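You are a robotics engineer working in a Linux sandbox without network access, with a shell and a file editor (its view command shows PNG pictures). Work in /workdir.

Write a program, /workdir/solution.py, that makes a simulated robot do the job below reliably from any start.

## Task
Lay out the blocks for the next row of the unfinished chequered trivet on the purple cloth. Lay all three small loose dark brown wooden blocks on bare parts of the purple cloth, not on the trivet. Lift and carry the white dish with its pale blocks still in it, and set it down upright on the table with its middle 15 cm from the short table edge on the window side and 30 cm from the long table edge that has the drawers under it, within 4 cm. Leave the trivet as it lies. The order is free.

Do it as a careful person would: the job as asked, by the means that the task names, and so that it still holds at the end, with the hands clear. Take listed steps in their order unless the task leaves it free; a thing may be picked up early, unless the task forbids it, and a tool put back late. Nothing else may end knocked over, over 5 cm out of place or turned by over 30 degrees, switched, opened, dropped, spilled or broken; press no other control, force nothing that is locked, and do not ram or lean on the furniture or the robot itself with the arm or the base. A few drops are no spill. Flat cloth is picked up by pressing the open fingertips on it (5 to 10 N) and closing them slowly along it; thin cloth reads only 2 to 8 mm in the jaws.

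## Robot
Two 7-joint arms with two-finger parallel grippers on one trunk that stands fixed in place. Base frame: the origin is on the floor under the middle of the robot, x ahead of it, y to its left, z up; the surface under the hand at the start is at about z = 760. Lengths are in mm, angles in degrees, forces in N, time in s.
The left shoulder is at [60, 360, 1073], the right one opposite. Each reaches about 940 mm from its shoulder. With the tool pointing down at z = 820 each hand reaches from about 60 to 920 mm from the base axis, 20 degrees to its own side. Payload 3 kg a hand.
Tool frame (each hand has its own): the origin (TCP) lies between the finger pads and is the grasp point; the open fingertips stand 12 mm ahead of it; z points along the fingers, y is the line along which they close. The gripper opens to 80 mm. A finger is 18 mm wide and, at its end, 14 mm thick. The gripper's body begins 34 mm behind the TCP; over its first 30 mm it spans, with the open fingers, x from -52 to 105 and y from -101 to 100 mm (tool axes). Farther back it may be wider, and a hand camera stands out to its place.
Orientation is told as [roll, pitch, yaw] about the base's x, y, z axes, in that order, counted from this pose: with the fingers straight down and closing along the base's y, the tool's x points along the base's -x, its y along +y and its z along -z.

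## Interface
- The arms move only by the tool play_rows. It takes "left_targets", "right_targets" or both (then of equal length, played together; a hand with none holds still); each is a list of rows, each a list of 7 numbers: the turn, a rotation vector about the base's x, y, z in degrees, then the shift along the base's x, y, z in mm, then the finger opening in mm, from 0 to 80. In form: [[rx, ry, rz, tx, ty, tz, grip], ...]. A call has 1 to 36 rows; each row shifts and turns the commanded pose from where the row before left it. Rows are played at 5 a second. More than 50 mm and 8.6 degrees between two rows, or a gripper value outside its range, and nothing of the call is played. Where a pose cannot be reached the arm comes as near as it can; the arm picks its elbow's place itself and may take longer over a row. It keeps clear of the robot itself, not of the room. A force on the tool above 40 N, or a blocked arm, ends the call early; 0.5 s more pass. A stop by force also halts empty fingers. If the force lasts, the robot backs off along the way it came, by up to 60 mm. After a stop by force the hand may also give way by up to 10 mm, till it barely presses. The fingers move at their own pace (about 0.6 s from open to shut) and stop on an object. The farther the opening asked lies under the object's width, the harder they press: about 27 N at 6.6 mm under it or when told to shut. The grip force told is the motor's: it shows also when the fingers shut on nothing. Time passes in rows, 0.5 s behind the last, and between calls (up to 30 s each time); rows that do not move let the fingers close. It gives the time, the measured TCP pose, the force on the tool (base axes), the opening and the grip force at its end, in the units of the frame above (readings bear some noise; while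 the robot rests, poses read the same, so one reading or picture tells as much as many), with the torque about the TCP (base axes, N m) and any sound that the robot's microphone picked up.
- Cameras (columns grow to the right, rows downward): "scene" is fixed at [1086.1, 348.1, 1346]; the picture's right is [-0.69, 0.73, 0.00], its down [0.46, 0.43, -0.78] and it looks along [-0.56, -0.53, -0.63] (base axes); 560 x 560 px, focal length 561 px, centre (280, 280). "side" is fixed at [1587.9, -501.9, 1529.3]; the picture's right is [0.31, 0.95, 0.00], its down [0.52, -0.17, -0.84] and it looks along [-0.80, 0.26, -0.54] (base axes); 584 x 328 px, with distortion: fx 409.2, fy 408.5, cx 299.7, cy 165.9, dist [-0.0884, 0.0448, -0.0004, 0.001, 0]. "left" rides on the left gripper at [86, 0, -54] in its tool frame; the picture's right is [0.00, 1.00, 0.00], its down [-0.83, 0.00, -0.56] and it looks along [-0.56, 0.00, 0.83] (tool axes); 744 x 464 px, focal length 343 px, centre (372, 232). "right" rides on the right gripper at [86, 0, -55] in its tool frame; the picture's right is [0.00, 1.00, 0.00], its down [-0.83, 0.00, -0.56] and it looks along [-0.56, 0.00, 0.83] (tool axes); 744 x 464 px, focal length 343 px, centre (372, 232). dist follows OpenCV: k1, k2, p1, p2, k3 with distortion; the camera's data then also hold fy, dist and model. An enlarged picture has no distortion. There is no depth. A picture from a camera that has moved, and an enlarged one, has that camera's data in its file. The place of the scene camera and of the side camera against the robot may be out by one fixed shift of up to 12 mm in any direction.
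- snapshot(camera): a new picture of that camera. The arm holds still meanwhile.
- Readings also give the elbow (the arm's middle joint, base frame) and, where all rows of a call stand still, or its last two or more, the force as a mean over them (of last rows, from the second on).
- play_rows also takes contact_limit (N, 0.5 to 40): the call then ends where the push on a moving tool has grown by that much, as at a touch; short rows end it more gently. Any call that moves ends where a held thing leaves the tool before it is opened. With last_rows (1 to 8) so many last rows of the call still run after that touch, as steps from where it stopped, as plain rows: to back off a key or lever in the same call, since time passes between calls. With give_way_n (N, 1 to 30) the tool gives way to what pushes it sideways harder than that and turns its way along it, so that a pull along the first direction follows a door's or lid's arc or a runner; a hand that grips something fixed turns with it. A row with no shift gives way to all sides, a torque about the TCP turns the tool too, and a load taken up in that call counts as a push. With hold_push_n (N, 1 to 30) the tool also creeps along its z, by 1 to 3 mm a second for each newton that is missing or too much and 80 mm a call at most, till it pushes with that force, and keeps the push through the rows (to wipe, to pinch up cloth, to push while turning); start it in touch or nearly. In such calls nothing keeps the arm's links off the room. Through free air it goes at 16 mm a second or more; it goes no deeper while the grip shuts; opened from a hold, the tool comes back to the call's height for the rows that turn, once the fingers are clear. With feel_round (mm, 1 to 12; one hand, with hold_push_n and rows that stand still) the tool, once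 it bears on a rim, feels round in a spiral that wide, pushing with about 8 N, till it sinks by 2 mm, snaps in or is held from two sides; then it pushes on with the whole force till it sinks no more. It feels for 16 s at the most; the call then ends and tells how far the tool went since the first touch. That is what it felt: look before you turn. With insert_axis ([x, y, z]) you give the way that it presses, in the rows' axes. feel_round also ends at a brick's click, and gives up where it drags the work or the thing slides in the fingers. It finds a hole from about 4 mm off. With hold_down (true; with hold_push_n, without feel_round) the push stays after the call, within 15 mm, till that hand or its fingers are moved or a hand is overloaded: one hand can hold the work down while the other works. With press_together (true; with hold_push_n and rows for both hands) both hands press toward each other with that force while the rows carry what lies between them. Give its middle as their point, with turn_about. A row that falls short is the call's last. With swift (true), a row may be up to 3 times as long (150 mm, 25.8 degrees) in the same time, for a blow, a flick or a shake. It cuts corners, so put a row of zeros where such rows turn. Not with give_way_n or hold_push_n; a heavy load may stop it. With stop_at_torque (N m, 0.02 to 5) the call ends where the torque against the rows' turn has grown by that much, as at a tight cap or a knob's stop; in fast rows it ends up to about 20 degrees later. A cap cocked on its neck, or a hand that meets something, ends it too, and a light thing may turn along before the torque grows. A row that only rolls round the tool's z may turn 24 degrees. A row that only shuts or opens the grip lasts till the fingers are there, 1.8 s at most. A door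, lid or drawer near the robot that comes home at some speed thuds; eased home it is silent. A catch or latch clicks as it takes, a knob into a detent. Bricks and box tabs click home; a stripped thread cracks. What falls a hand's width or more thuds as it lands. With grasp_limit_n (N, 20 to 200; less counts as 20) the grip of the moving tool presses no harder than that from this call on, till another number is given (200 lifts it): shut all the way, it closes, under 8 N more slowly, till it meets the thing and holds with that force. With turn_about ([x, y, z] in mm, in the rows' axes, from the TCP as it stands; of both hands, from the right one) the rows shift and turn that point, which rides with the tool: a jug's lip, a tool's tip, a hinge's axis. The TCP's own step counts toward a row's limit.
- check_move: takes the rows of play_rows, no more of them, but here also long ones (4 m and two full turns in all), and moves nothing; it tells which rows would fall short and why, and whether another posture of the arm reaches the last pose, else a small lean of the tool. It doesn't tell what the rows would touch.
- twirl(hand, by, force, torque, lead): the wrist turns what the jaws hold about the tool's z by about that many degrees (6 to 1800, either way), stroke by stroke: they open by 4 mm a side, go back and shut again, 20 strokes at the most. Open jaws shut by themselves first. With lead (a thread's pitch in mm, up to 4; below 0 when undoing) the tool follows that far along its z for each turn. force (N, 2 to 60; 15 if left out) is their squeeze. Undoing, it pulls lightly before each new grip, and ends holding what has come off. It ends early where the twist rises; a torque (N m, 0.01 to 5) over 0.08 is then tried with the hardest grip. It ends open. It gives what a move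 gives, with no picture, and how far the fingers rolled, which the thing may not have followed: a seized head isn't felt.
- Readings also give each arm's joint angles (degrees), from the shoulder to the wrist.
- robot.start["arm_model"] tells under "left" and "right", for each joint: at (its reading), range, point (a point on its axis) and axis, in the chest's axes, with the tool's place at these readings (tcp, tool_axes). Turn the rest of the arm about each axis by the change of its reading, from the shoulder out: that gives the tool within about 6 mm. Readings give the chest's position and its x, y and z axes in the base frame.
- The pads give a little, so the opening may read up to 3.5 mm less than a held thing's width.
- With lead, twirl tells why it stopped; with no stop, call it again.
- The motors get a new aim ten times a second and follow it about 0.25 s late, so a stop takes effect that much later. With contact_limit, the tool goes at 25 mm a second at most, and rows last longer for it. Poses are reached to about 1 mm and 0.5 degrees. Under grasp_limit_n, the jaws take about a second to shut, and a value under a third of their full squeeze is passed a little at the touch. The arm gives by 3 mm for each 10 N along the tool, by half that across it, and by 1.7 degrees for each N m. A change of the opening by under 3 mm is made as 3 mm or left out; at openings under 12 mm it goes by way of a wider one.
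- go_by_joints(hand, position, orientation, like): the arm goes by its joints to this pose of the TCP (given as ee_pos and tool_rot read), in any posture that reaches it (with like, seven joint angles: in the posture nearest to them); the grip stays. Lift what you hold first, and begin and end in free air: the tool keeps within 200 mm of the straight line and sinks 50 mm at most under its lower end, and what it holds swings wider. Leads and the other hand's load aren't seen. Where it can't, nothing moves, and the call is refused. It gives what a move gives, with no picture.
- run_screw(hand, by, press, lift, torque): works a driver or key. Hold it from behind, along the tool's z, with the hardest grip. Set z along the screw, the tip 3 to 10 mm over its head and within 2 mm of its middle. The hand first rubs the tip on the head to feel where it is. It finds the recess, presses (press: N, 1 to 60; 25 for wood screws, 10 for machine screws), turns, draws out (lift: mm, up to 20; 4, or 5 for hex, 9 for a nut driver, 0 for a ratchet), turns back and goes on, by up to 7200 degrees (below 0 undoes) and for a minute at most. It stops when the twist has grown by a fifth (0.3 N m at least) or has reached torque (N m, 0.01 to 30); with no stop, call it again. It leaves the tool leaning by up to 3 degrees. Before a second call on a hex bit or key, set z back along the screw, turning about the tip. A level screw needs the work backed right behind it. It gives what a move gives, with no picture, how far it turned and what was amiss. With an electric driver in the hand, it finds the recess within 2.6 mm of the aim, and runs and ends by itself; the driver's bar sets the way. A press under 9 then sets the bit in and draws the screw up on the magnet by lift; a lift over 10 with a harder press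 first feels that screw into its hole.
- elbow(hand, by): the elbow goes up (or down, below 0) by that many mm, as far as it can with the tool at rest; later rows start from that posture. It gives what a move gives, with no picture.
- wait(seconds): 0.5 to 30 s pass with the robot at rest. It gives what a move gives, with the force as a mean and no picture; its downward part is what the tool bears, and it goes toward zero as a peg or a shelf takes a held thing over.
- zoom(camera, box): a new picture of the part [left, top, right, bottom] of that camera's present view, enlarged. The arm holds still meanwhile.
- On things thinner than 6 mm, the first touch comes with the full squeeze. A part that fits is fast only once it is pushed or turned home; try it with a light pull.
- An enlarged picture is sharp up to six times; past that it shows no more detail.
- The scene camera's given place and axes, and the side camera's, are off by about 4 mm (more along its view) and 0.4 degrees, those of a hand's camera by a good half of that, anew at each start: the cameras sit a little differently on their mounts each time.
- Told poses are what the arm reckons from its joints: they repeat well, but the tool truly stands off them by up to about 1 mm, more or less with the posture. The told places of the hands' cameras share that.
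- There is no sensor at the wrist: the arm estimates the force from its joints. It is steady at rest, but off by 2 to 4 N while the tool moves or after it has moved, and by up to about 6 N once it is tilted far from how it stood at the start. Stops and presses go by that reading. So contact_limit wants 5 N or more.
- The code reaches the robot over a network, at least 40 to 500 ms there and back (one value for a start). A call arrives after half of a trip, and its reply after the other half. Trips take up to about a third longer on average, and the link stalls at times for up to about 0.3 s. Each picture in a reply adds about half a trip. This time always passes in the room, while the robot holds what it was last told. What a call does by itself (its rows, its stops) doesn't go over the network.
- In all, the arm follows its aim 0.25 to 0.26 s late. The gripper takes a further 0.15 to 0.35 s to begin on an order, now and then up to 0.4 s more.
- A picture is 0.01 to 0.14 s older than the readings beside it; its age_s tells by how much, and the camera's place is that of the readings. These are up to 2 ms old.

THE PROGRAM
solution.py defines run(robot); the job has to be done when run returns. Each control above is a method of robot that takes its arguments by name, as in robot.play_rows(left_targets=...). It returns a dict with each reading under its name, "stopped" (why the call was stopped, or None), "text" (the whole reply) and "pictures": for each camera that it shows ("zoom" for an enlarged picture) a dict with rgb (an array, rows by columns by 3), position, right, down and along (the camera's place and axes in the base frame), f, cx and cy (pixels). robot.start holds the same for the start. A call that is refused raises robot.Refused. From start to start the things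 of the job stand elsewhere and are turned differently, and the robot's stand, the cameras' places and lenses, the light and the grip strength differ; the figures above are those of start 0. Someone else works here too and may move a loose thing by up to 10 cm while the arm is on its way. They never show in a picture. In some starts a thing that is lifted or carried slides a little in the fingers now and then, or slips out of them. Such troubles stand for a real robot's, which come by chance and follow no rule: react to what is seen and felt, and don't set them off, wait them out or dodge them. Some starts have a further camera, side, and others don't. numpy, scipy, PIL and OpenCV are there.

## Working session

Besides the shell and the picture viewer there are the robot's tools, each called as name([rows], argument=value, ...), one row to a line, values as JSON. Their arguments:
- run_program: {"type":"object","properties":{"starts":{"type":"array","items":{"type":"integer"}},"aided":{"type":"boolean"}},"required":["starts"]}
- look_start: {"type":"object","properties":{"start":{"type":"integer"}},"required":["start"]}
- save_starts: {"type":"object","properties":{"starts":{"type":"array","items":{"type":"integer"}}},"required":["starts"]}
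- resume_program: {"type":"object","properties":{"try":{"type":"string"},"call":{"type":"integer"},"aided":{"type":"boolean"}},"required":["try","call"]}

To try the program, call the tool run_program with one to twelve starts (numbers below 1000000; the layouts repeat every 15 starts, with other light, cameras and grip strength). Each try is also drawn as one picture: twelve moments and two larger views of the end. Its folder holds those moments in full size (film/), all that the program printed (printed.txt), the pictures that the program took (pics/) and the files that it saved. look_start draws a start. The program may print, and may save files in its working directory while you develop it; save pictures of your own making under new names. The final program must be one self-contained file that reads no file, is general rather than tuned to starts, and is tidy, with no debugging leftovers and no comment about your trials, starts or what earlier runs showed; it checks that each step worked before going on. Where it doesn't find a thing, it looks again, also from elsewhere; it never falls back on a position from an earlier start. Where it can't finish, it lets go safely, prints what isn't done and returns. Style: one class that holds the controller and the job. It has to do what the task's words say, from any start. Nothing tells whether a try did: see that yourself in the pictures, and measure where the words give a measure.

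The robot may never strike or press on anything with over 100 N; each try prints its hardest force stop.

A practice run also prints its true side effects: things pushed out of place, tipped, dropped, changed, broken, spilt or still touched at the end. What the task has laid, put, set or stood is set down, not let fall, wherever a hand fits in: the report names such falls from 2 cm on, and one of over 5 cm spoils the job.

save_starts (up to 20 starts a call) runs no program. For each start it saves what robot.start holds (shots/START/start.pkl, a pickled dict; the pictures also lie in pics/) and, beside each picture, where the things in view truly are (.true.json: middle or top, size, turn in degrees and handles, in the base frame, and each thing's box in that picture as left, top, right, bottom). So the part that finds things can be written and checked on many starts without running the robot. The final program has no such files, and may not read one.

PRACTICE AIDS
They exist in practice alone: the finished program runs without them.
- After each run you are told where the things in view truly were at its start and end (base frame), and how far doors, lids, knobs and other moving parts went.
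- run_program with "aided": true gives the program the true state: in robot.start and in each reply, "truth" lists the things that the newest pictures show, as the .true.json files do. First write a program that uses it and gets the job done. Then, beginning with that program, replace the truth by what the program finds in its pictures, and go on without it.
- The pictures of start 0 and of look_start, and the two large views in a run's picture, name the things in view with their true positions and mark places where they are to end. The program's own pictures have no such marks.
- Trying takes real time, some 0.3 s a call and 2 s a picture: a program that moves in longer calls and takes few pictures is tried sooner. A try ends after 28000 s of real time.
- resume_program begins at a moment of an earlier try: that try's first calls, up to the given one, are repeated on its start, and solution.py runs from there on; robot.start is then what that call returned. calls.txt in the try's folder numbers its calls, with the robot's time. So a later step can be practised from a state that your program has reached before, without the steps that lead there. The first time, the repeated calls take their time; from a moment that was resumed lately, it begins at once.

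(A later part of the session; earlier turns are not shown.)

run_program(starts=[102,117,131,146])

```text
start 102: the program ran to its end; ended at 390 s after 153 calls; force stops 0; side effects: none; picture: runs/013_start102/film.png
truly, at the start (base frame, mm): dark wooden block middle [915.0, 166.0, 764.0], turned 171.0 degrees; microfibre cloth middle [850.0, -45.0, 761.0], its own corners [[910.0, 65.0, 762.0], [727.0, -11.0, 762.0], [789.0, -157.0, 762.0], [974.0, -76.0, 762.0]], 100% lying open; dark wooden block middle [797.0, 97.0, 764.0], turned -30.0 degrees; dark wooden block middle [790.0, 156.0, 764.0], turned 38.0 degrees; white dish middle [750.0, -420.0, 772.0], turned 180.0 degrees; bamboo mat top [1300.0, -211.0, 760.0], turned 180.0 degrees; line spool middle [686.0, -269.0, 771.0], turned 180.0 degrees; spool line middle [745.0, -283.0, 764.0]; pale wooden block middle [716.0, -397.0, 768.0], turned -33.0 degrees; threading needle middle [690.0, -143.0, 761.0], turned -80.0 degrees; pale wooden block middle [747.0, -394.0, 776.0], turned 7.0 degrees; pale wooden block middle [740.0, -397.0, 768.0], turned -69.0 degrees; pale wooden block middle [753.0, -388.0, 768.0], turned -68.0 degrees; pale wooden block middle [741.0, -418.0, 776.0], turned 32.0 degrees; pale wooden block middle [736.0, -426.0, 768.0], turned -69.0 degrees; pale wooden block middle [751.0, -423.0, 768.0], turned -66.0 degrees
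truly, at the end (base frame, mm): dark wooden block middle [748.0, -17.0, 768.0], turned -157.0 degrees; microfibre cloth middle [850.0, -45.0, 761.0], its own corners [[910.0, 65.0, 762.0], [727.0, -11.0, 762.0], [789.0, -157.0, 762.0], [974.0, -76.0, 762.0]], 100% lying open; dark wooden block middle [799.0, -118.0, 767.0], turned 23.0 degrees; dark wooden block middle [780.0, -96.0, 767.0], turned 113.0 degrees; white dish middle [708.0, 124.0, 772.0], turned -177.0 degrees; bamboo mat top [1300.0, -211.0, 760.0], turned 180.0 degrees; rubber stamp middle [615.0, -550.0, 797.0], turned 180.0 degrees; ink pad middle [750.0, -570.0, 768.0], turned -90.0 degrees; line spool middle [686.0, -269.0, 771.0], turned 180.0 degrees
truly, parts that move: block pair turns from 0 (shut) to 16 (open) degrees: -1.5 at the start, -1.5 to -1.5 on the way, -1.5 at the end; block pair turns from 0 (shut) to 16 (open) degrees: 0 at the start, 0 to 0.1 on the way, 0.1 at the end; block pair turns from 0 (shut) to 16 (open) degrees: -0.1 at the start, -0.1 to -0 on the way, -0 at the end; block pair turns from 0 (shut) to 16 (open) degrees: 0.1 at the start, 0.1 to 0.1 on the way, 0.1 at the end; block pair turns from 0 (shut) to 16 (open) degrees: 0.1 at the start, 0.1 to 0.1 on the way, 0.1 at the end; block pair turns from 0 (shut) to 16 (open) degrees: 0 at the start, 0 to 0 on the way, 0 at the end; block pair turns from 0 (shut) to 16 (open) degrees: -0.1 at the start, -0.1 to -0 on the way, -0 at the end; block pair turns from 0 (shut) to 16 (open) degrees: -0.1 at the start, -0.1 to -0 on the way, -0 at the end
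Done: the blocks lie on the cloth and the dish stands at its place.

start 117: the program ran to its end; ended at 375 s after 153 calls; force stops 0; side effects: none; picture: runs/013_start117/film.png
truly, at the start (base frame, mm): dark wooden block middle [915.0, 166.0, 764.0], turned 171.0 degrees; microfibre cloth middle [850.0, -45.0, 761.0], its own corners [[910.0, 65.0, 762.0], [727.0, -11.0, 762.0], [789.0, -157.0, 762.0], [974.0, -76.0, 762.0]], 100% lying open; dark wooden block middle [797.0, 97.0, 764.0], turned -30.0 degrees; dark wooden block middle [790.0, 156.0, 764.0], turned 38.0 degrees; white dish middle [750.0, -420.0, 772.0], turned 180.0 degrees; bamboo mat top [1300.0, -210.0, 760.0], turned -180.0 degrees; line spool middle [686.0, -268.0, 771.0], turned 180.0 degrees; pale wooden block middle [717.0, -397.0, 768.0], turned -32.0 degrees; spool line middle [745.0, -283.0, 764.0]; pale wooden block middle [748.0, -394.0, 776.0], turned 8.0 degrees; pale wooden block middle [741.0, -417.0, 776.0], turned 32.0 degrees; pale wooden block middle [740.0, -397.0, 768.0], turned -69.0 degrees; pale wooden block middle [753.0, -387.0, 768.0], turned -68.0 degrees; pale wooden block middle [736.0, -425.0, 768.0], turned -69.0 degrees; pale wooden block middle [761.0, -426.0, 776.0], turned 15.0 degrees; pale wooden block middle [751.0, -422.0, 768.0], turned -66.0 degrees
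truly, at the end (base frame, mm): dark wooden block middle [752.0, -18.0, 768.0], turned -157.0 degrees; microfibre cloth middle [850.0, -45.0, 761.0], its own corners [[910.0, 65.0, 762.0], [727.0, -11.0, 762.0], [789.0, -157.0, 762.0], [974.0, -76.0, 762.0]], 100% lying open; dark wooden block middle [796.0, -114.0, 767.0], turned 23.0 degrees; dark wooden block middle [776.0, -92.0, 767.0], turned 113.0 degrees; white dish middle [710.0, 124.0, 772.0], turned -178.0 degrees; bamboo mat top [1300.0, -210.0, 760.0], turned -180.0 degrees; rubber stamp middle [615.0, -550.0, 797.0], turned -180.0 degrees; ink pad middle [750.0, -570.0, 768.0], turned -90.0 degrees; line spool middle [686.0, -268.0, 771.0], turned 180.0 degrees
truly, parts that move: block pair turns from 0 (shut) to 16 (open) degrees: -1.5 at the start, -1.5 to -1.5 on the way, -1.5 at the end; block pair turns from 0 (shut) to 16 (open) degrees: 0 at the start, 0 to 0.1 on the way, 0.1 at the end; block pair turns from 0 (shut) to 16 (open) degrees: -0.1 at the start, -0.1 to -0 on the way, -0 at the end; block pair turns from 0 (shut) to 16 (open) degrees: 0.1 at the start, 0.1 to 0.1 on the way, 0.1 at the end; block pair turns from 0 (shut) to 16 (open) degrees: 0.1 at the start, 0.1 to 0.1 on the way, 0.1 at the end; block pair turns from 0 (shut) to 16 (open) degrees: 0 at the start, 0 to 0 on the way, 0 at the end; block pair turns from 0 (shut) to 16 (open) degrees: -0.1 at the start, -0.1 to -0 on the way, -0 at the end; block pair turns from 0 (shut) to 16 (open) degrees: -0.1 at the start, -0.1 to -0 on the way, -0 at the end
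Done: the blocks lie on the cloth and the dish stands at its place.

start 131: the program ran to its end; ended at 310 s after 137 calls; force stops 0; side effects: none; picture: runs/013_start131/film.png
truly, at the start (base frame, mm): dark wooden block middle [677.0, 95.0, 764.0], turned 155.0 degrees; microfibre cloth middle [850.0, -95.0, 761.0], its own corners [[910.0, 15.0, 762.0], [727.0, -61.0, 762.0], [789.0, -207.0, 762.0], [974.0, -126.0, 762.0]], 100% lying open; dark wooden block middle [904.0, 63.0, 764.0], turned 100.0 degrees; dark wooden block middle [749.0, 87.0, 764.0], turned 86.0 degrees; white dish middle [750.0, -470.0, 772.0], turned 180.0 degrees; line spool middle [686.0, -319.0, 771.0], turned 180.0 degrees; threading needle middle [690.0, -193.0, 761.0], turned -80.0 degrees; spool line middle [745.0, -333.0, 764.0]; working line middle [732.0, -118.0, 762.0]; pale wooden block middle [716.0, -447.0, 768.0], turned -33.0 degrees; pale wooden block middle [747.0, -444.0, 776.0], turned 7.0 degrees; pale wooden block middle [740.0, -447.0, 768.0], turned -69.0 degrees; pale wooden block middle [753.0, -438.0, 768.0], turned -68.0 degrees; pale wooden block middle [740.0, -468.0, 776.0], turned 32.0 degrees; outer strung block middle [778.0, -102.0, 766.0], turned -48.0 degrees; pale wooden block middle [736.0, -476.0, 768.0], turned -69.0 degrees
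truly, at the end (base frame, mm): dark wooden block middle [799.0, -169.0, 767.0], turned -157.0 degrees; microfibre cloth middle [850.0, -95.0, 761.0], its own corners [[910.0, 15.0, 762.0], [727.0, -61.0, 762.0], [789.0, -207.0, 762.0], [974.0, -126.0, 762.0]], 100% lying open; dark wooden block middle [746.0, -64.0, 768.0], turned 23.0 degrees; dark wooden block middle [780.0, -147.0, 767.0], turned 112.0 degrees; white dish middle [704.0, 66.0, 772.0], turned 174.0 degrees; rubber stamp middle [615.0, -600.0, 797.0], turned 180.0 degrees; ink pad middle [749.0, -620.0, 768.0], turned -90.0 degrees; line spool middle [686.0, -319.0, 771.0], turned 180.0 degrees; spool line middle [745.0, -333.0, 764.0]
truly, parts that move: block pair turns from 0 (shut) to 16 (open) degrees: -1.5 at the start, -1.5 to -1.5 on the way, -1.5 at the end; block pair turns from 0 (shut) to 16 (open) degrees: 0 at the start, 0 to 0.1 on the way, 0.1 at the end; block pair turns from 0 (shut) to 16 (open) degrees: -0.1 at the start, -0.1 to -0 on the way, -0 at the end; block pair turns from 0 (shut) to 16 (open) degrees: 0.1 at the start, 0.1 to 0.1 on the way, 0.1 at the end; block pair turns from 0 (shut) to 16 (open) degrees: -0.1 at the start, -0.1 to -0 on the way, -0 at the end; block pair turns from 0 (shut) to 16 (open) degrees: -0.8 at the start, -0.8 to -0.8 on the way, -0.8 at the end; block pair turns from 0 (shut) to 16 (open) degrees: 0 at the start, 0 to 0 on the way, 0 at the end; block pair turns from 0 (shut) to 16 (open) degrees: -0.1 at the start, -0.1 to -0 on the way, -0 at the end
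Done: the blocks lie on the cloth and the dish stands at its place.

start 146: the program ran to its end; ended at 318 s after 134 calls; force stops 0; side effects: none; picture: runs/013_start146/film.png
truly, at the start (base frame, mm): dark wooden block middle [677.0, 95.0, 764.0], turned 155.0 degrees; microfibre cloth middle [850.0, -95.0, 761.0], its own corners [[910.0, 15.0, 762.0], [727.0, -61.0, 762.0], [789.0, -207.0, 762.0], [974.0, -126.0, 762.0]], 100% lying open; dark wooden block middle [904.0, 63.0, 764.0], turned 100.0 degrees; dark wooden block middle [749.0, 87.0, 764.0], turned 86.0 degrees; white dish middle [750.0, -470.0, 772.0], turned 180.0 degrees; line spool middle [686.0, -319.0, 771.0], turned 180.0 degrees; threading needle middle [690.0, -193.0, 761.0], turned -80.0 degrees; spool line middle [745.0, -333.0, 764.0]; working line middle [732.0, -118.0, 762.0]; pale wooden block middle [716.0, -447.0, 768.0], turned -33.0 degrees; outer strung block middle [778.0, -102.0, 766.0], turned -48.0 degrees; pale wooden block middle [747.0, -444.0, 776.0], turned 7.0 degrees; pale wooden block middle [740.0, -447.0, 768.0], turned -69.0 degrees; pale wooden block middle [753.0, -438.0, 768.0], turned -68.0 degrees; pale wooden block middle [740.0, -468.0, 776.0], turned 32.0 degrees; pale wooden block middle [736.0, -476.0, 768.0], turned -69.0 degrees
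truly, at the end (base frame, mm): dark wooden block middle [798.0, -166.0, 767.0], turned -157.0 degrees; microfibre cloth middle [850.0, -95.0, 761.0], its own corners [[910.0, 15.0, 762.0], [727.0, -61.0, 762.0], [789.0, -207.0, 762.0], [974.0, -126.0, 762.0]], 100% lying open; dark wooden block middle [752.0, -66.0, 768.0], turned 23.0 degrees; dark wooden block middle [776.0, -144.0, 767.0], turned 113.0 degrees; white dish middle [706.0, 73.0, 772.0], turned -178.0 degrees; rubber stamp middle [615.0, -600.0, 797.0], turned 180.0 degrees; ink pad middle [749.0, -620.0, 768.0], turned -90.0 degrees; line spool middle [686.0, -319.0, 771.0], turned 180.0 degrees; spool line middle [745.0, -333.0, 764.0]
truly, parts that move: block pair turns from 0 (shut) to 16 (open) degrees: -0.1 at the start, -0.1 to -0 on the way, -0 at the end; block pair turns from 0 (shut) to 16 (open) degrees: -0.1 at the start, -0.1 to -0 on the way, -0 at the end; block pair turns from 0 (shut) to 16 (open) degrees: -1.5 at the start, -1.5 to -1.5 on the way, -1.5 at the end; block pair turns from 0 (shut) to 16 (open) degrees: 0 at the start, 0 to 0.1 on the way, 0.1 at the end; block pair turns from 0 (shut) to 16 (open) degrees: 0.1 at the start, 0.1 to 0.1 on the way, 0.1 at the end; block pair turns from 0 (shut) to 16 (open) degrees: -0.8 at the start, -0.8 to -0.8 on the way, -0.8 at the end; block pair turns from 0 (shut) to 16 (open) degrees: 0 at the start, 0 to 0 on the way, 0 at the end; block pair turns from 0 (shut) to 16 (open) degrees: -0.1 at the start, -0.1 to -0 on the way, -0 at the end
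Done: the blocks lie on the cloth and the dish stands at its place.
```

```bash
cd /workdir; ls; wc -l job.py wrap.py; sed -n 1,330p job.py
```

```text
base.py
data.py
ed.py
h.py
inh.py
job.py
job_v1.py
last.py
mkdev.sh
mont.py
off.py
pics
prep.py
runs
sd.py
shots
solution.py
start0
summ.py
t1.py
t2.py
t3.py
t4.py
t5.py
t6.py
t7.py
t8.py
tr.py
v
vis.py
wrap.py
 1004 job.py
   60 wrap.py
 1064 total
"""Lay the three dark blocks on the purple cloth, then carry the white dish to its place.

A pose is [x, y, z, roll, pitch, yaw] in the base frame, with the yaw not wrapped. Pictures of
the hand cameras are turned into plan views of the table, whose rows run along x and whose
columns run along y.
"""
import itertools
from collections import namedtuple

import cv2
import numpy as np
from scipy.optimize import least_squares
from scipy.spatial.transform import Rotation

HANDS = ("left", "right")
SIDE = {"left": 1, "right": -1}

# The robot.
SHOULDER = np.array([60.0, 360.0, 1073.0])
TOOL_LENGTH, WRIST_OFFSET = 207.0, 88.0
EASY_STRETCH, FULL_STRETCH = 704.0, 716.0       # from the shoulder to the wrist
YAW_RANGE = (-192.0, 100.0)                     # of the left hand, from the line of its arm
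TOOL_DOWN = np.diag([-1.0, 1.0, -1.0])
CAMERA_AT = np.array([86.0, 0.0, -54.0])
SIGHT_LINE = np.array([-0.43, 0.0, 0.903])      # middle of the view that the fingers leave free
FINGER_ROW = 318                                # picture row at which the fingers begin
FINGER_WIDTH, FINGER_THICKNESS, FINGER_TIP = 18.0, 14.0, 12.0
BODY = np.array([(x, y, -36.0) for x in (-45, 0, 30) for y in range(-100, 101, 25)]
                + [(x, y, -38.0) for x in (70, 105) for y in (-22, 0, 22)])     # its underside
TOUCH = 7.0

# The things.
TABLE_Z = 760.0
CLOTH_THICKNESS = 2.7
BLOCK_COUNT = 3
BLOCK_LENGTH, BLOCK_WIDTH, BLOCK_HEIGHT = 25.0, 13.0, 8.0
DISH_RADIUS, DISH_HEIGHT = 81.5, 25.0
DISH_FROM_SHORT_EDGE, DISH_FROM_LONG_EDGE = 150.0, 300.0

# The handling.
BLOCK_LIFT, RELEASE_HEIGHT, RELEASE_PLAY = 18.0, 2.8, 3.0
DISH_LIFT, DISH_TOLERANCE = 38.0, 22.0
RIM_LEAN, WALL_LEAN = 22.0, 36.0                # of the tool: at the table, and under way

# The map of the table, one cell a millimetre.
MAP_ORIGIN = np.array([400.0, -760.0])
MAP_SHAPE = (760, 1460)
MAP_POINTS = np.moveaxis(np.indices(MAP_SHAPE), 0, -1) + MAP_ORIGIN

Block = namedtuple("Block", "xy angle contrast")
Grasp = namedtuple("Grasp", "hand pose opening width cost")
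View = namedtuple("View", "picture rgb seen mat cloth blocks")


class TrivetJob:
    """The controller of both arms and the job that it does."""

    def __init__(self, robot):
        self.robot = robot
        self.state = robot.start
        self.aim = {hand: self.measured(hand) for hand in HANDS}
        self.opening = {hand: 80.0 for hand in HANDS}
        self.mount_error = {hand: np.zeros(6) for hand in HANDS}
        self.active = None
        self.plain = np.zeros(MAP_SHAPE, bool)      # bare mat, as last seen
        self.purple = np.zeros(MAP_SHAPE, bool)     # bare cloth, as last seen
        self.outline = np.zeros(MAP_SHAPE, bool)    # the whole cloth
        self.trivet = np.zeros(MAP_SHAPE, bool)
        self.blocks = []
        self.misses = []                            # where a block was sought or gripped in vain
        self.carries = 0
        self.dish = None
        self.corner = self.inward = None

    # ------------------------------------------------------------------ geometry

    @staticmethod
    def turn(pose):
        return Rotation.from_euler("xyz", pose[3:], degrees=True)

    def tool_axes(self, pose):
        return self.turn(pose).as_matrix() @ TOOL_DOWN

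    @staticmethod
    def heading(angle):
        return np.array([np.cos(np.radians(angle)), np.sin(np.radians(angle))])

    @staticmethod
    def shoulder(hand):
        return SHOULDER * [1, SIDE[hand], 1]

    def bearing(self, hand, point):
        dx, dy = point[:2] - self.shoulder(hand)[:2]
        return np.degrees(np.arctan2(dy, dx))

    @staticmethod
    def raised(pose, height):
        return pose + [0, 0, height, 0, 0, 0]

    def drawn_back(self, pose, distance):
        return pose - np.r_[distance * self.tool_axes(pose)[:, 2], 0, 0, 0]

    def stretch(self, hand, pose):
        """How far the wrist has to be from the shoulder for this pose."""
        axis = self.tool_axes(pose)[:, 2]
        span = pose[:3] - TOOL_LENGTH * axis - self.shoulder(hand)
        along = span @ axis
        return np.hypot(along, np.linalg.norm(span - along * axis) - WRIST_OFFSET)

    def yaws(self, hand, point, yaw, period=360):
        """The equivalents of a yaw that the wrist allows at this point."""
        options = yaw + period * np.arange(-720 // period, 720 // period + 1)
        twist = SIDE[hand] * (options - self.bearing(hand, point))
        return options[(twist >= YAW_RANGE[0]) & (twist <= YAW_RANGE[1])]

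    def within_reach(self, hand, pose):
        """The pose, drawn toward the shoulder if the arm is too short for it."""
        pose = pose.copy()
        while (excess := self.stretch(hand, pose) - FULL_STRETCH) > 0:
            pose[:2] -= (excess + 0.1) * self.heading(self.bearing(hand, pose))
        return pose

    def rectangle(self, xy, angle, length, width, across=0.0):
        """Points that cover a rectangle lying along the angle, shifted across it."""
        u, v = np.meshgrid(np.linspace(-length, length, 5) / 2,
                           np.linspace(-width, width, 4) / 2 + across)
        return (np.asarray(xy)[..., None, :] + u.reshape(-1, 1) * self.heading(angle)
                + v.reshape(-1, 1) * self.heading(angle + 90))

    def fingertips(self, xy, yaw, opening):
        offset = (opening + FINGER_THICKNESS) / 2
        return np.concatenate([self.rectangle(xy, yaw, FINGER_WIDTH, FINGER_THICKNESS, across)
                               for across in (-offset, offset)], axis=-2)

    def gap_to_block(self, points, xy, angle, inset=0.0):
        """The distance of each point from a block's outline, drawn in by the inset."""
        along, across = (abs((points - xy) @ self.heading(angle + turn)) + inset for turn in (0, 90))
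        return np.hypot(np.maximum(along - BLOCK_LENGTH / 2, 0), np.maximum(across - BLOCK_WIDTH / 2, 0))

    # ------------------------------------------------------------------ motion

    def measured(self, hand):
        pose = np.r_[self.state[hand + "_ee_pos"], self.state[hand + "_tool_rot"]]
        rough_yaw = self.bearing(hand, pose) + SIDE[hand] * self.state[hand + "_joint angles"][6]
        pose[5] += 360 * round((rough_yaw - pose[5]) / 360)
        return pose

    def width(self, hand):
        return self.state[hand + "_width"]

    def holding(self, hand):
        return self.opening[hand] == 0 and self.width(hand) > 0.9

    def move(self, hand, *poses, pace=35.0, **options):
        """Go straight from pose to pose, by pace mm a row. True if the last one was reached."""
        path = [self.aim[hand]]
        for pose in poses:
            start, span = path[-1], pose - path[-1]
            size = np.linalg.norm(span[:3]) + 5.5 * np.linalg.norm(span[3:])
            shares = np.linspace(0, 1, int(size / pace) + 2)[1:]
            path += [self.within_reach(hand, start + share * span) for share in shares]
        rows = [[*(self.turn(b) * self.turn(a).inv()).as_rotvec(degrees=True).tolist(),
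                 *(b - a)[:3].tolist(), self.opening[hand]] for a, b in zip(path, path[1:])]
        for first in range(0, len(rows), 36):
            self.state = self.robot.play_rows(**{hand + "_targets": rows[first:first + 36]},
                                              **options)
            if self.state["stopped"]:
                break
        miss = abs(self.measured(hand) - path[-1])
        self.aim[hand] = self.measured(hand) if self.state["stopped"] else path[-1]
        return not self.state["stopped"] and miss[:3].max() < 4 and miss[3:].max() < 2

    def home_in(self, hand, pose, **options):
        """A move from free air that also takes out what the arm stands off its aim."""
        self.aim[hand] = self.measured(hand)
        return self.move(hand, pose, **options)

    def grip(self, hand, opening):
        self.opening[hand] = float(opening)
        self.state = self.robot.play_rows(**{hand + "_targets": [[0] * 6 + [float(opening)]]})

    def travel(self, hand, pose):
        """Take an empty hand to a pose over everything on the table, the other out of its way."""
        if self.active != hand:
            for other in HANDS:
                if other != hand:
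                    self.park(other)
            self.active = hand
        start = self.aim[hand]
        far = np.linalg.norm((pose - start)[:2]) > 120 or abs(pose - start)[3:].max() > 60
        height = TABLE_Z + (110 if far else 60)
        ends = [self.raised(end, height - end[2]) for end in (start, pose) if end[2] < height]
        return self.move(hand, *ends, pose) or self.home_in(hand, pose)

    def park(self, hand):
        rest = np.array([430.0, SIDE[hand] * 520.0, TABLE_Z + 240, 0, 0, 0])
        start = self.aim[hand]
        if abs(start - rest).max() > 5:
            self.move(hand, self.raised(start, max(TABLE_Z + 150 - start[2], 0)), rest)
        if self.active == hand:
            self.active = None

    def lower(self, hand, pose, pace=2.5):
        """Go gently to a pose, stopping at a touch. Returns how much higher the tool stayed."""
        self.home_in(hand, pose, pace=pace, contact_limit=TOUCH)
        return self.aim[hand][2] - pose[2]

    # ------------------------------------------------------------------ pictures

    @staticmethod
    def camera(picture, error):
        """The place of a camera and the matrix that takes a direction to its pixel."""
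        axes = np.array([picture["right"], picture["down"], picture["along"]], float).T
        place = picture["position"] + axes @ error[:3]
        axes = axes @ Rotation.from_rotvec(error[3:], degrees=True).as_matrix()
        lens = np.array([[picture["f"], 0, picture["cx"] - 0.5],
                         [0, picture["f"], picture["cy"] - 0.5], [0, 0, 1]])
        return place, lens @ axes.T

    def homography(self, picture, z, error=None):
        """The matrix that takes (x, y, 1) at the height z to a pixel."""
        place, matrix = self.camera(picture, picture["error"] if error is None else error)
        return matrix @ np.array([[1, 0, -place[0]], [0, 1, -place[1]], [0, 0, z - place[2]]])

    @staticmethod
    def apply(matrix, points):
        mapped = points @ matrix[:, :2].T + matrix[:, 2]
        return mapped[..., :2] / mapped[..., 2:]

    def plan_view(self, picture, z, origin=MAP_ORIGIN, shape=MAP_SHAPE, cell=1.0):
        """The picture as seen from straight above at the height z, and where it shows well."""
        cells = np.array([[0, cell, origin[0]], [cell, 0, origin[1]], [0, 0, 1]])
        matrix = self.homography(picture, z) @ cells
        usable = np.zeros(picture["rgb"].shape[:2], np.uint8)
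        usable[2:FINGER_ROW, 2:-2] = 255
        rgb, seen = (cv2.warpPerspective(image, matrix, shape[::-1],
                                         flags=cv2.INTER_LINEAR | cv2.WARP_INVERSE_MAP)
                     for image in (np.ascontiguousarray(picture["rgb"]), usable))
        x, y = np.ogrid[:shape[0], :shape[1]]
        place = picture["position"]
        aside = np.hypot(origin[0] + cell * x - place[0], origin[1] + cell * y - place[1])
        return rgb.astype(np.float32), (seen == 255) & (aside < 2.0 * (place[2] - z))

    @staticmethod
    def at(grid, points):
        """The values of a map at points of the table."""
        cells = np.rint(np.asarray(points) - MAP_ORIGIN).astype(int)
        cells = np.clip(cells, 0, np.array(MAP_SHAPE) - 1)
        return grid[cells[..., 0], cells[..., 1]]

    @staticmethod
    def points_of(mask):
        return np.argwhere(mask) + MAP_ORIGIN

    @staticmethod
    def morph(mask, operation, size):
        disc = cv2.getStructuringElement(cv2.MORPH_ELLIPSE, (size, size))
        return cv2.morphologyEx(mask.astype(np.uint8), operation, disc) > 0

    @staticmethod
    def room_in(mask):
        """For each cell, how far it is from the nearest one outside the mask."""
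        return cv2.distanceTransform(mask.astype(np.uint8), cv2.DIST_L2, 5)

    @staticmethod
    def patches(mask, least=1):
        """The connected parts of a mask with at least so many cells, the largest first."""
        count, labels, stats, _ = cv2.connectedComponentsWithStats(mask.astype(np.uint8))
        areas = stats[:, cv2.CC_STAT_AREA]
        return [labels == i for i in sorted(range(1, count), key=lambda i: -areas[i])
                if areas[i] >= least]

    @staticmethod
    def colours(rgb):
        """Logarithm of the chroma, hue angle and logarithm of red over blue."""
        red, green, blue = np.moveaxis(rgb, -1, 0)
        a, b = red - (green + blue) / 2, 0.866 * (green - blue)
        return np.log(np.hypot(a, b) + 2), np.arctan2(b, a), np.log((red + 3) / (blue + 3))

    @staticmethod
    def is_purple(rgb):
        red, green, blue = np.moveaxis(rgb, -1, 0)
        purple = (blue - green > 0.22 * red + 2) & (red > 1.3 * green) & (red > blue)
        return purple & (red > 0.42 * np.median(red[purple])) if purple.any() else purple

    def is_mat(self, rgb):
        """Cells of the red-brown mat, with its grooves and cords."""
        smooth = cv2.medianBlur(rgb.astype(np.uint8), 7).astype(np.float32)
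        _, hue, redness = self.colours(smooth)
        likely = (redness > 0.6) & (hue > -0.1) & (hue < 0.42)
        if not likely.any():
            return likely
        hue -= np.median(hue[likely])
        mat = (hue > -0.2) & (hue < 0.17) & (redness > 0.6 * np.median(redness[likely]))
        return self.morph(self.morph(mat, cv2.MORPH_CLOSE, 7), cv2.MORPH_OPEN, 9)

    def look(self, hand):
        """Take a picture and bring the maps and the list of blocks up to date."""
        picture = dict(self.robot.snapshot(camera=hand)["pictures"][hand],
                       error=self.mount_error[hand])
        rgb, seen = self.plan_view(picture, TABLE_Z + CLOTH_THICKNESS)
        cloth = self.is_purple(cv2.GaussianBlur(rgb, (0, 0), 0.6)) & seen
        view = View(picture, rgb, seen, self.is_mat(rgb) & seen & ~cloth, cloth, [])
        inner = self.room_in(seen)
        self.plain[inner > 4] = view.mat[inner > 4]
        self.purple[seen] = cloth[seen]
        view.blocks.extend(self.find_blocks(view))
        self.blocks = view.blocks + [
            old for old in self.blocks if self.at(inner, old.xy) < 25
            and all(np.linalg.norm(old.xy - new.xy) > 12 for new in view.blocks)]
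        return view

    def view_pose(self, hand, xy, distance, yaws):
        """The handiest pose from which the camera looks steeply down on a point."""
        best, least = None, np.inf
        for yaw, pitch in itertools.product(yaws, range(-10, 41, 5)):
            pose = np.array([0.0, 0, 0, 0, pitch, yaw])
            pose[:3] = np.r_[xy, TABLE_Z] - self.tool_axes(pose) @ (CAMERA_AT + distance * SIGHT_LINE)
            cost = (abs(pitch - 25) + 0.2 * abs(yaw - self.aim[hand][5])
                    + 2 * max(self.stretch(hand, pose) - EASY_STRETCH, 0))
            if cost < least:
                best, least = pose, cost
        return self.within_reach(hand, best)

    def look_at(self, xy, distance, hand=None, yaws=None, twist=0):
        """Look at a point of the table: with one of the yaws, or else twisted off the arm's line."""
        hand = hand or self.nearer_hand(xy)
        if yaws is None:
            yaws = self.yaws(hand, xy, self.bearing(hand, xy) + twist, 180)
        self.travel(hand, self.view_pose(hand, xy, distance, yaws))
```

```bash
cd /workdir; sed -n 330,680p job.py
```

```text
        self.travel(hand, self.view_pose(hand, xy, distance, yaws))
        return self.look(hand)

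    def nearer_hand(self, xy):
        """The hand that is out already if the point is well within its reach, else the nearer."""
        distance = {hand: np.linalg.norm(xy - self.shoulder(hand)[:2]) for hand in HANDS}
        if self.active and distance[self.active] < 800:
            return self.active
        return min(HANDS, key=distance.get)

    def survey(self, attempt=0, until=lambda: False):
        """Look over all that the arms reach; each further attempt does so from other places."""
        shift = 55 * self.heading(140 * attempt) * (attempt > 0)
        for hand in ("left", "right"):
            for x, y in ((620, 340), (820, 340), (820, 100), (620, 100))[::SIDE[hand]]:
                xy = np.array([x, SIDE[hand] * y - 30]) + shift
                self.note_dish(self.look_at(xy, 300, hand, [(0, 25, -25)[attempt % 3]]))
                if until():
                    return

    def calibrate(self, hand):
        """Find how the camera really sits, from views of the mat with the wrist turned."""
        xy = self.clear_place(np.array([660.0, SIDE[hand] * 130.0]), 70)
        if xy is None:
            return
        pictures = [self.look_at(xy, 190, hand, [self.bearing(hand, xy) + twist]).picture
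                    for twist in (-75, -25, 25, 75)]
        pairs = [(a, b, *self.match_mat(a, b, xy)) for a, b in zip(pictures, pictures[1:])]
        pairs = [pair for pair in pairs if len(pair[2]) >= 6]

        def misfit(error):
            gaps = [self.apply(np.linalg.inv(self.homography(a, TABLE_Z, error)), in_a)
                    - self.apply(np.linalg.inv(self.homography(b, TABLE_Z, error)), in_b)
                    for a, b, in_a, in_b in pairs]
            return np.r_[np.concatenate(gaps).ravel(), error[:3] / 3, error[3:] / 0.15]

        if len(pairs) >= 2:
            error = least_squares(misfit, np.zeros(6), loss="soft_l1").x
            if np.linalg.norm(error[:3]) < 14:
                self.mount_error[hand] = error

    def match_mat(self, first, second, xy):
        """Pixels of two pictures that show the same points of the mat round xy."""
        cell, half, search = 0.5, 30, 14
        origin, shape = xy - 100, (400, 400)
        (a, seen_a), (b, seen_b) = (self.plan_view(picture, TABLE_Z, origin, shape, cell)
                                    for picture in (first, second))
        usable = seen_a & seen_b & self.is_mat(cv2.blur(a, (5, 5)))
        a, b = (red - cv2.GaussianBlur(red, (0, 0), 8) for red in (a[..., 0], b[..., 0]))
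        reach = half + search
        matches = []
        for i, j in itertools.product(range(reach, shape[0] - reach, 24), repeat=2):
            window = np.s_[i - reach:i + reach + 1, j - reach:j + reach + 1]
            if usable[window].mean() > 0.97:
                fit = cv2.matchTemplate(b[window], a[i - half:i + half + 1, j - half:j + half + 1],
                                        cv2.TM_CCOEFF_NORMED)
                shift = np.array(np.unravel_index(fit.argmax(), fit.shape)) - search
                if fit.max() > 0.6 and abs(shift).max() < search:
                    matches.append([(i, j), (i, j) + shift])
        points = origin + cell * np.reshape(matches, (-1, 2, 2))
        return (self.apply(self.homography(first, TABLE_Z), points[:, 0]),
                self.apply(self.homography(second, TABLE_Z), points[:, 1]))

    def clear_place(self, near, room, allowed=lambda xy: True):
        """The allowed point nearest to near that has so much bare mat all round."""
        points = self.points_of(self.room_in(self.plain) >= room)
        points = points[(points % 10 == 0).all(axis=1)]
        for xy in points[np.argsort(np.linalg.norm(points - near, axis=1))]:
            if allowed(xy) and all(np.linalg.norm(xy - block.xy) > 55 for block in self.blocks):
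                return xy
        return None

    # ------------------------------------------------------------------ finding the table's corner

    def find_corner(self):
        """Measure the corner between the short edge before the robot and the long edge at its left."""
        table = self.patches(self.morph(self.plain, cv2.MORPH_OPEN, 31))
        if not table:
            return False
        corner = self.rough_corner(table[0])
        for attempt in range(5):
            view = self.look_at(corner + [25 + 5 * attempt, -50], 330, "left", [0])
            red, green, blue = np.moveaxis(cv2.blur(view.rgb, (3, 3)), -1, 0)
            brown = self.morph((red > 1.4 * np.maximum(green, blue)) & view.seen, cv2.MORPH_CLOSE, 9)
            table = self.patches(self.morph(brown, cv2.MORPH_OPEN, 15), 10000)
            if not table:
                return False
            aimed, corner = corner, self.rough_corner(table[0])
            edges = [self.fit_edge(table[0], view.seen, axis, corner) for axis in (0, 1)]
            if np.linalg.norm(corner - aimed) < 35 and None not in edges:
                normals, offsets = map(np.array, zip(*edges))
                if abs(normals[0] @ normals[1]) < 0.08:
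                    self.corner, self.inward = np.linalg.solve(normals, offsets), normals
                    return True
        return False

    def rough_corner(self, table):
        """The near left corner of as much of the table as a mask shows."""
        front = int(np.median(table[:, table.any(axis=0)].argmax(axis=0)))
        strip = self.patches(table[front + 15:front + 75])
        return MAP_ORIGIN + [front, np.argwhere(strip[0])[:, 1].max() if strip else MAP_SHAPE[1] / 2]

    def fit_edge(self, table, seen, axis, corner):
        """The inward normal and offset of the table's near (axis 0) or left (axis 1) edge."""
        outward = np.array([-1, 0] if axis == 0 else [0, 1])
        beyond = np.roll(~table & (self.room_in(seen) > 10), -outward, (0, 1))
        points = self.points_of(table & beyond)
        along = abs(points - corner)[:, 1 - axis]
        points = points[(along > 20) & (along < 260) & (abs(points - corner)[:, axis] < 120)]
        if len(points) < 60:
            return None
        dx, dy, x, y = cv2.fitLine(points.astype(np.float32), cv2.DIST_L1, 0, 0.01, 0.01).ravel()
        normal = np.array([dy, -dx]) * np.sign(np.array([dy, -dx]) @ -outward)
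        straight = np.mean(abs((points - [x, y]) @ normal) < 4) > 0.6
        return (normal, normal @ [x, y]) if straight else None

    # ------------------------------------------------------------------ finding the cloth and blocks

    def find_cloth(self):
        """Map the cloth's outline and the trivet on it."""
        for distance in (270, 330):
            parts = self.patches(self.morph(self.purple, cv2.MORPH_CLOSE, 9), 2000)
            if not parts:
                return False
            points = self.points_of(parts[0])
            view = self.look_at((points.min(axis=0) + points.max(axis=0)) / 2, distance, "right")
            parts = self.patches(self.morph(view.cloth, cv2.MORPH_CLOSE, 9), 400)
            if not parts:
                continue
            cells = np.argwhere(np.any(parts, axis=0))[:, ::-1].astype(np.int32)
            outline = cv2.fillConvexPoly(np.zeros(MAP_SHAPE, np.uint8), cv2.convexHull(cells), 1) > 0
            covered = self.patches(self.morph(outline & ~view.cloth, cv2.MORPH_OPEN, 9), 3000)
            if covered and self.room_in(view.seen)[outline].min() > 3:
                self.outline = outline
                self.trivet = self.morph(covered[0], cv2.MORPH_CLOSE, 15)
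                near_cloth = self.morph(outline, cv2.MORPH_DILATE, 21)
                self.blocks = [old for old in self.blocks if not self.at(near_cloth, old.xy)]
                return True
        return False

    @staticmethod
    def local_median(values, valid, low, high):
        """The median of the valid values within 30 cells, or of all of them where few are near."""
        scaled = np.clip((values - low) / (high - low) * 255, 0, 255).astype(np.uint8)
        overall = np.median(scaled[valid])
        scaled[~valid] = np.indices(values.shape).sum(axis=0)[~valid] % 2 * 255
        median = cv2.medianBlur(scaled, 61).astype(np.float32)
        median[cv2.blur(valid.astype(np.float32), (61, 61)) < 0.1] = overall
        return median / 255 * (high - low) + low

    def block_mask(self, length, width, angle, radius, cell=1.0):
        x, y = cell * np.mgrid[-radius:radius + 1, -radius:radius + 1]
        c, s = self.heading(angle)
        return (abs(c * x + s * y) <= length / 2) & (abs(c * y - s * x) <= width / 2)

    def set_off_from_cloth(self, tone, rgb, view, points, neutral, full):
        """A block-likeness in which the cloth and its hem count as nothing, dark things on it fully."""
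        red, green, blue = np.moveaxis(rgb, -1, 0)
        level = np.median(view.rgb[view.mat][:, 0])
        pink = blue - green > 0.08 * level + 0.1 * red
        pink &= self.at(self.morph(view.cloth, cv2.MORPH_DILATE, 11), points)
        inside = self.at(self.morph(self.outline, cv2.MORPH_ERODE, 7) & ~self.trivet, points)
        return np.where(pink, neutral, np.where(inside & (red < level), full, tone))

    def find_blocks(self, view):
        """Dark blocks: patches of their size that are duller and less orange than the mat."""
        if view.mat.sum() < 2000:
            return []
        rgb = cv2.GaussianBlur(view.rgb, (0, 0), 0.8)
        chroma, hue, _ = self.colours(rgb)
        tone = (chroma - self.local_median(chroma, view.mat, 1, 6)
                + 3 * (hue - self.local_median(hue, view.mat, -0.6, 1)))
        tone = self.set_off_from_cloth(np.clip(tone, -1.5, 0.3), rgb, view, MAP_POINTS, 0, -1)
        tone = cv2.GaussianBlur(np.float32(tone * view.seen), (0, 0), 1)
        score = np.min([cv2.dilate(tone, self.block_mask(17, 6, angle, 9).astype(np.uint8))
                        for angle in range(0, 180, 15)], axis=0)
        count, _, stats, centres = cv2.connectedComponentsWithStats(
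            np.uint8((score < -0.36) & ~self.trivet))
        blocks = []
        for i in range(1, count):
            if stats[i, cv2.CC_STAT_AREA] < 900:
                block = self.fit_block(view, centres[i][::-1] + MAP_ORIGIN)
                if block and all(np.linalg.norm(block.xy - other.xy) > 10 for other in blocks):
                    blocks.append(block)
        return blocks

    def fit_block(self, view, xy):
        """Fit a block's top face near xy; None if no block lies free there."""
        cell, radius, z = 0.5, 44, TABLE_Z + BLOCK_HEIGHT - 1
        if self.at(self.outline, xy):
            z += CLOTH_THICKNESS
        origin = xy - 36
        rgb, seen = self.plan_view(view.picture, z, origin, (145, 145), cell)
        rgb = cv2.GaussianBlur(rgb, (0, 0), 1)
        _, hue, redness = self.colours(rgb)
        mat_rgb = np.median(view.rgb[view.mat], axis=0)
        _, mat_hue, mat_redness = self.colours(mat_rgb)
        tone = redness - mat_redness + 2 * (hue - mat_hue)
        around = origin + cell * np.moveaxis(np.indices(seen.shape), 0, -1)
        mat = self.at(view.mat & ~self.outline, around)
        if mat.mean() > 0.2:
            tone -= np.median(tone[mat])
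        tone = self.set_off_from_cloth(np.clip(tone, -0.5, 0.05), rgb, view, around, 0.05, -0.5)
        tone = np.float32(np.where(seen, tone, 0.05))
        sight = np.r_[xy, z] - view.picture["position"]
        foot = sight[:2] / sight[2] * (BLOCK_HEIGHT - 2) / cell
        best = (np.inf,)
        for angle in range(0, 180, 3):
            top = self.block_mask(BLOCK_LENGTH - 0.5, BLOCK_WIDTH - 0.5, angle, radius, cell)
            body = np.any([np.roll(top, np.rint(share * foot).astype(int), (0, 1))
                           for share in (0, 0.5, 1)], axis=0)
            ring = self.morph(body, cv2.MORPH_DILATE, 13) & ~body
            fit = cv2.matchTemplate(tone, np.float32(top / top.sum() - ring / ring.sum()), cv2.TM_CCORR)
            if fit.min() < best[0]:
                best = (fit.min(), np.unravel_index(fit.argmin(), fit.shape), angle)
        block = Block(origin + cell * (np.array(best[1]) + radius), float(best[2]), -float(best[0]))
        face = self.gap_to_block(around, block.xy, block.angle, inset=2) == 0
        even = np.percentile(tone[face], 80) < -0.24
        red, green, blue = np.percentile(rgb[face], 20, axis=0)
        dark = red < 1.1 * mat_rgb[0] and green < 0.75 * mat_rgb[0] and blue > 0.7 * green
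        circle = block.xy + 24 * self.heading(np.arange(0, 360, 10)).T
        free = self.at(view.mat | view.cloth | self.outline, circle).mean() > 0.65
        whole = self.at(view.seen, self.rectangle(block.xy, block.angle, 31, 19)).all()
        apart = self.at(self.trivet, around[face]).mean() < 0.2
        self.dbg = getattr(self, 'dbg', {}); self.dbg[tuple(block.xy)] = (np.percentile(tone[face], 80), red / mat_rgb[0], green / mat_rgb[0], blue / green, self.at(self.trivet, around[face]).mean())
        return block if block.contrast > 0.23 and even and dark and free and whole and apart else None

    def is_laid(self, block):
        points = self.rectangle(block.xy, block.angle, BLOCK_LENGTH - 2, BLOCK_WIDTH - 2)
        return self.at(self.outline & ~self.trivet, points).all()

    def misses_at(self, xy):
        return sum(np.linalg.norm(xy - other) < 10 for other in self.misses)

    def loose_blocks(self):
        """The blocks worth going for, the most promising first."""
        def distances(block):
            return [np.linalg.norm(block.xy - self.shoulder(hand)[:2]) for hand in HANDS]

        loose = [block for block in self.blocks
                 if not self.is_laid(block) and self.misses_at(block.xy) < 6 and min(distances(block)) < 950]
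        return sorted(loose, key=lambda block: (self.misses_at(block.xy), block.contrast < 0.27,
                                                distances(block)[1]))

    def block_near(self, xy, within):
        near = [block for block in self.blocks if np.linalg.norm(block.xy - xy) < within]
        return min(near, key=lambda block: np.linalg.norm(block.xy - xy), default=None)

    def look_at_cloth(self, distance):
        """Look closely at the widest bare part of the cloth, mapping it anew if it has shifted."""
        for _ in range(2):
            parts = self.patches(self.morph(self.outline & ~self.trivet, cv2.MORPH_OPEN, 31))
            middle = self.points_of(parts[0] if parts else self.outline).mean(axis=0)
            view = self.look_at(middle, distance, "right")
            if (view.cloth & ~self.morph(self.outline, cv2.MORPH_DILATE, 13)).sum() < 300:
                break
            self.find_cloth()
        return view

    def heights(self):
        """How high things may stand: the cloth, the blocks, and all else as high as the dish."""
        bare = self.morph(self.plain | self.outline, cv2.MORPH_CLOSE, 15)
        if self.corner is not None:
            bare |= ((MAP_POINTS - self.corner) @ self.inward.T).min(axis=2) < 20
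        height = np.where(bare, 0, DISH_HEIGHT + 2)
        height[self.outline] = CLOTH_THICKNESS + BLOCK_HEIGHT + 1
        for block in self.blocks:
            centre = np.rint(block.xy - MAP_ORIGIN).astype(int)
            around = height[centre[0] - 14:centre[0] + 15, centre[1] - 14:centre[1] + 15]
            np.maximum(around, BLOCK_HEIGHT, out=around)
        return cv2.dilate(height.astype(np.float32), np.ones((25, 25), np.uint8))

    def body_gap(self, heights, pose):
        """How far the gripper's body stays above the things under it."""
        points = pose[:3] + BODY @ self.tool_axes(pose).T
        return (points[:, 2] - TABLE_Z - self.at(heights, points[:, :2])).min()

    # ------------------------------------------------------------------ planning for the blocks

    def choose_spot(self, view, count):
        """Where the next of so many blocks goes, so that they all have the most room."""
        if count == 0:
            return None
        bare = self.room_in(self.morph(view.cloth, cv2.MORPH_OPEN, 3) & self.outline)
        raised = self.morph(self.outline, cv2.MORPH_ERODE, 9) & ~view.cloth
        clear = self.room_in(~self.morph(raised, cv2.MORPH_OPEN, 3))
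        centres = self.points_of(bare > BLOCK_WIDTH / 2)
        centres = centres[(centres % 2 == 0).all(axis=1)]
        centres = centres[np.linalg.norm(centres - self.shoulder("right")[:2], axis=1) < 840]
        (_, _), _, tilt = cv2.minAreaRect(self.points_of(self.outline).astype(np.float32))
        spots, outlines, room = [], [], []
        for angle in (tilt, tilt - 90):
            block = self.rectangle(centres, angle, BLOCK_LENGTH, BLOCK_WIDTH)
            fingers = self.fingertips(centres, angle, BLOCK_WIDTH + 2 * RELEASE_PLAY)
            margin = np.minimum(self.at(bare, block).min(axis=1), self.at(clear, fingers).min(axis=1))
            for i in np.flatnonzero(margin > 1):
                if self.placings("right", centres[i], angle, -15):
                    spots.append(Block(centres[i], angle, 0.0))
                    outlines.append(np.concatenate([block[i], fingers[i]]))
                    room.append(margin[i])
        if not spots:
            return None
        gaps = np.array([self.gap_to_block(np.array(outlines), spot.xy, spot.angle).min(axis=1)
                         for spot in spots])
        for wanted in range(count, 0, -1):
            margin, first = self.roomiest(np.array(room), gaps, wanted)
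            if margin > 1:
                return spots[first]
        return None

    def roomiest(self, room, gaps, count):
        """The largest margin that so many spots can have together, and the first of them."""
        if count == 1:
            return room.max(), room.argmax()
        best, first = 0.0, None
        for i in np.argsort(-room):
            if room[i] <= best:
                break
            margin, _ = self.roomiest(np.minimum(np.minimum(room, room[i]), gaps[i]), gaps, count - 1)
            if margin > best:
                best, first = margin, i
        return best, first

    @staticmethod
    def touch_height(pitch):
        """The height of the TCP at which the fingertips meet the table."""
        lean = np.radians(pitch)
        return TABLE_Z + FINGER_TIP * np.cos(lean) + FINGER_WIDTH / 2 * abs(np.sin(lean))

    def placings(self, hand, xy, angle, pitch):
        """The poses in which a hand with this pitch reaches a spot with the tool along the angle."""
        poses = [np.r_[xy, self.touch_height(pitch), 0, pitch, yaw]
                 for yaw in self.yaws(hand, xy, angle, 180)]
        return [pose for pose in poses if self.stretch(hand, pose) < EASY_STRETCH + 6]

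    def grasps(self, block, awkward):
        """Ways to take a block, the best first.

        Plain ones close across its middle. Awkward ones may also close along it, askew or off its
        middle, where the closing jaw sweeps it in: that reaches farther and into tight places.
        """
        own = np.linalg.norm(MAP_POINTS - block.xy, axis=2) < 17
        clear = self.room_in(self.morph(self.plain | self.purple | own, cv2.MORPH_CLOSE, 5))
        heights = self.heights()
        others = [other for other in self.blocks if other is not block]
        ways = [(0, 0, 0, 0)]
        if awkward:
            ways = itertools.product((0, 90), (0, -12, 12), (0, -12, 12, -22, 22), (0, -3, 3))
        found = []
        for quarter, skew, aside, short in ways:
            width = BLOCK_LENGTH if quarter else BLOCK_WIDTH
```

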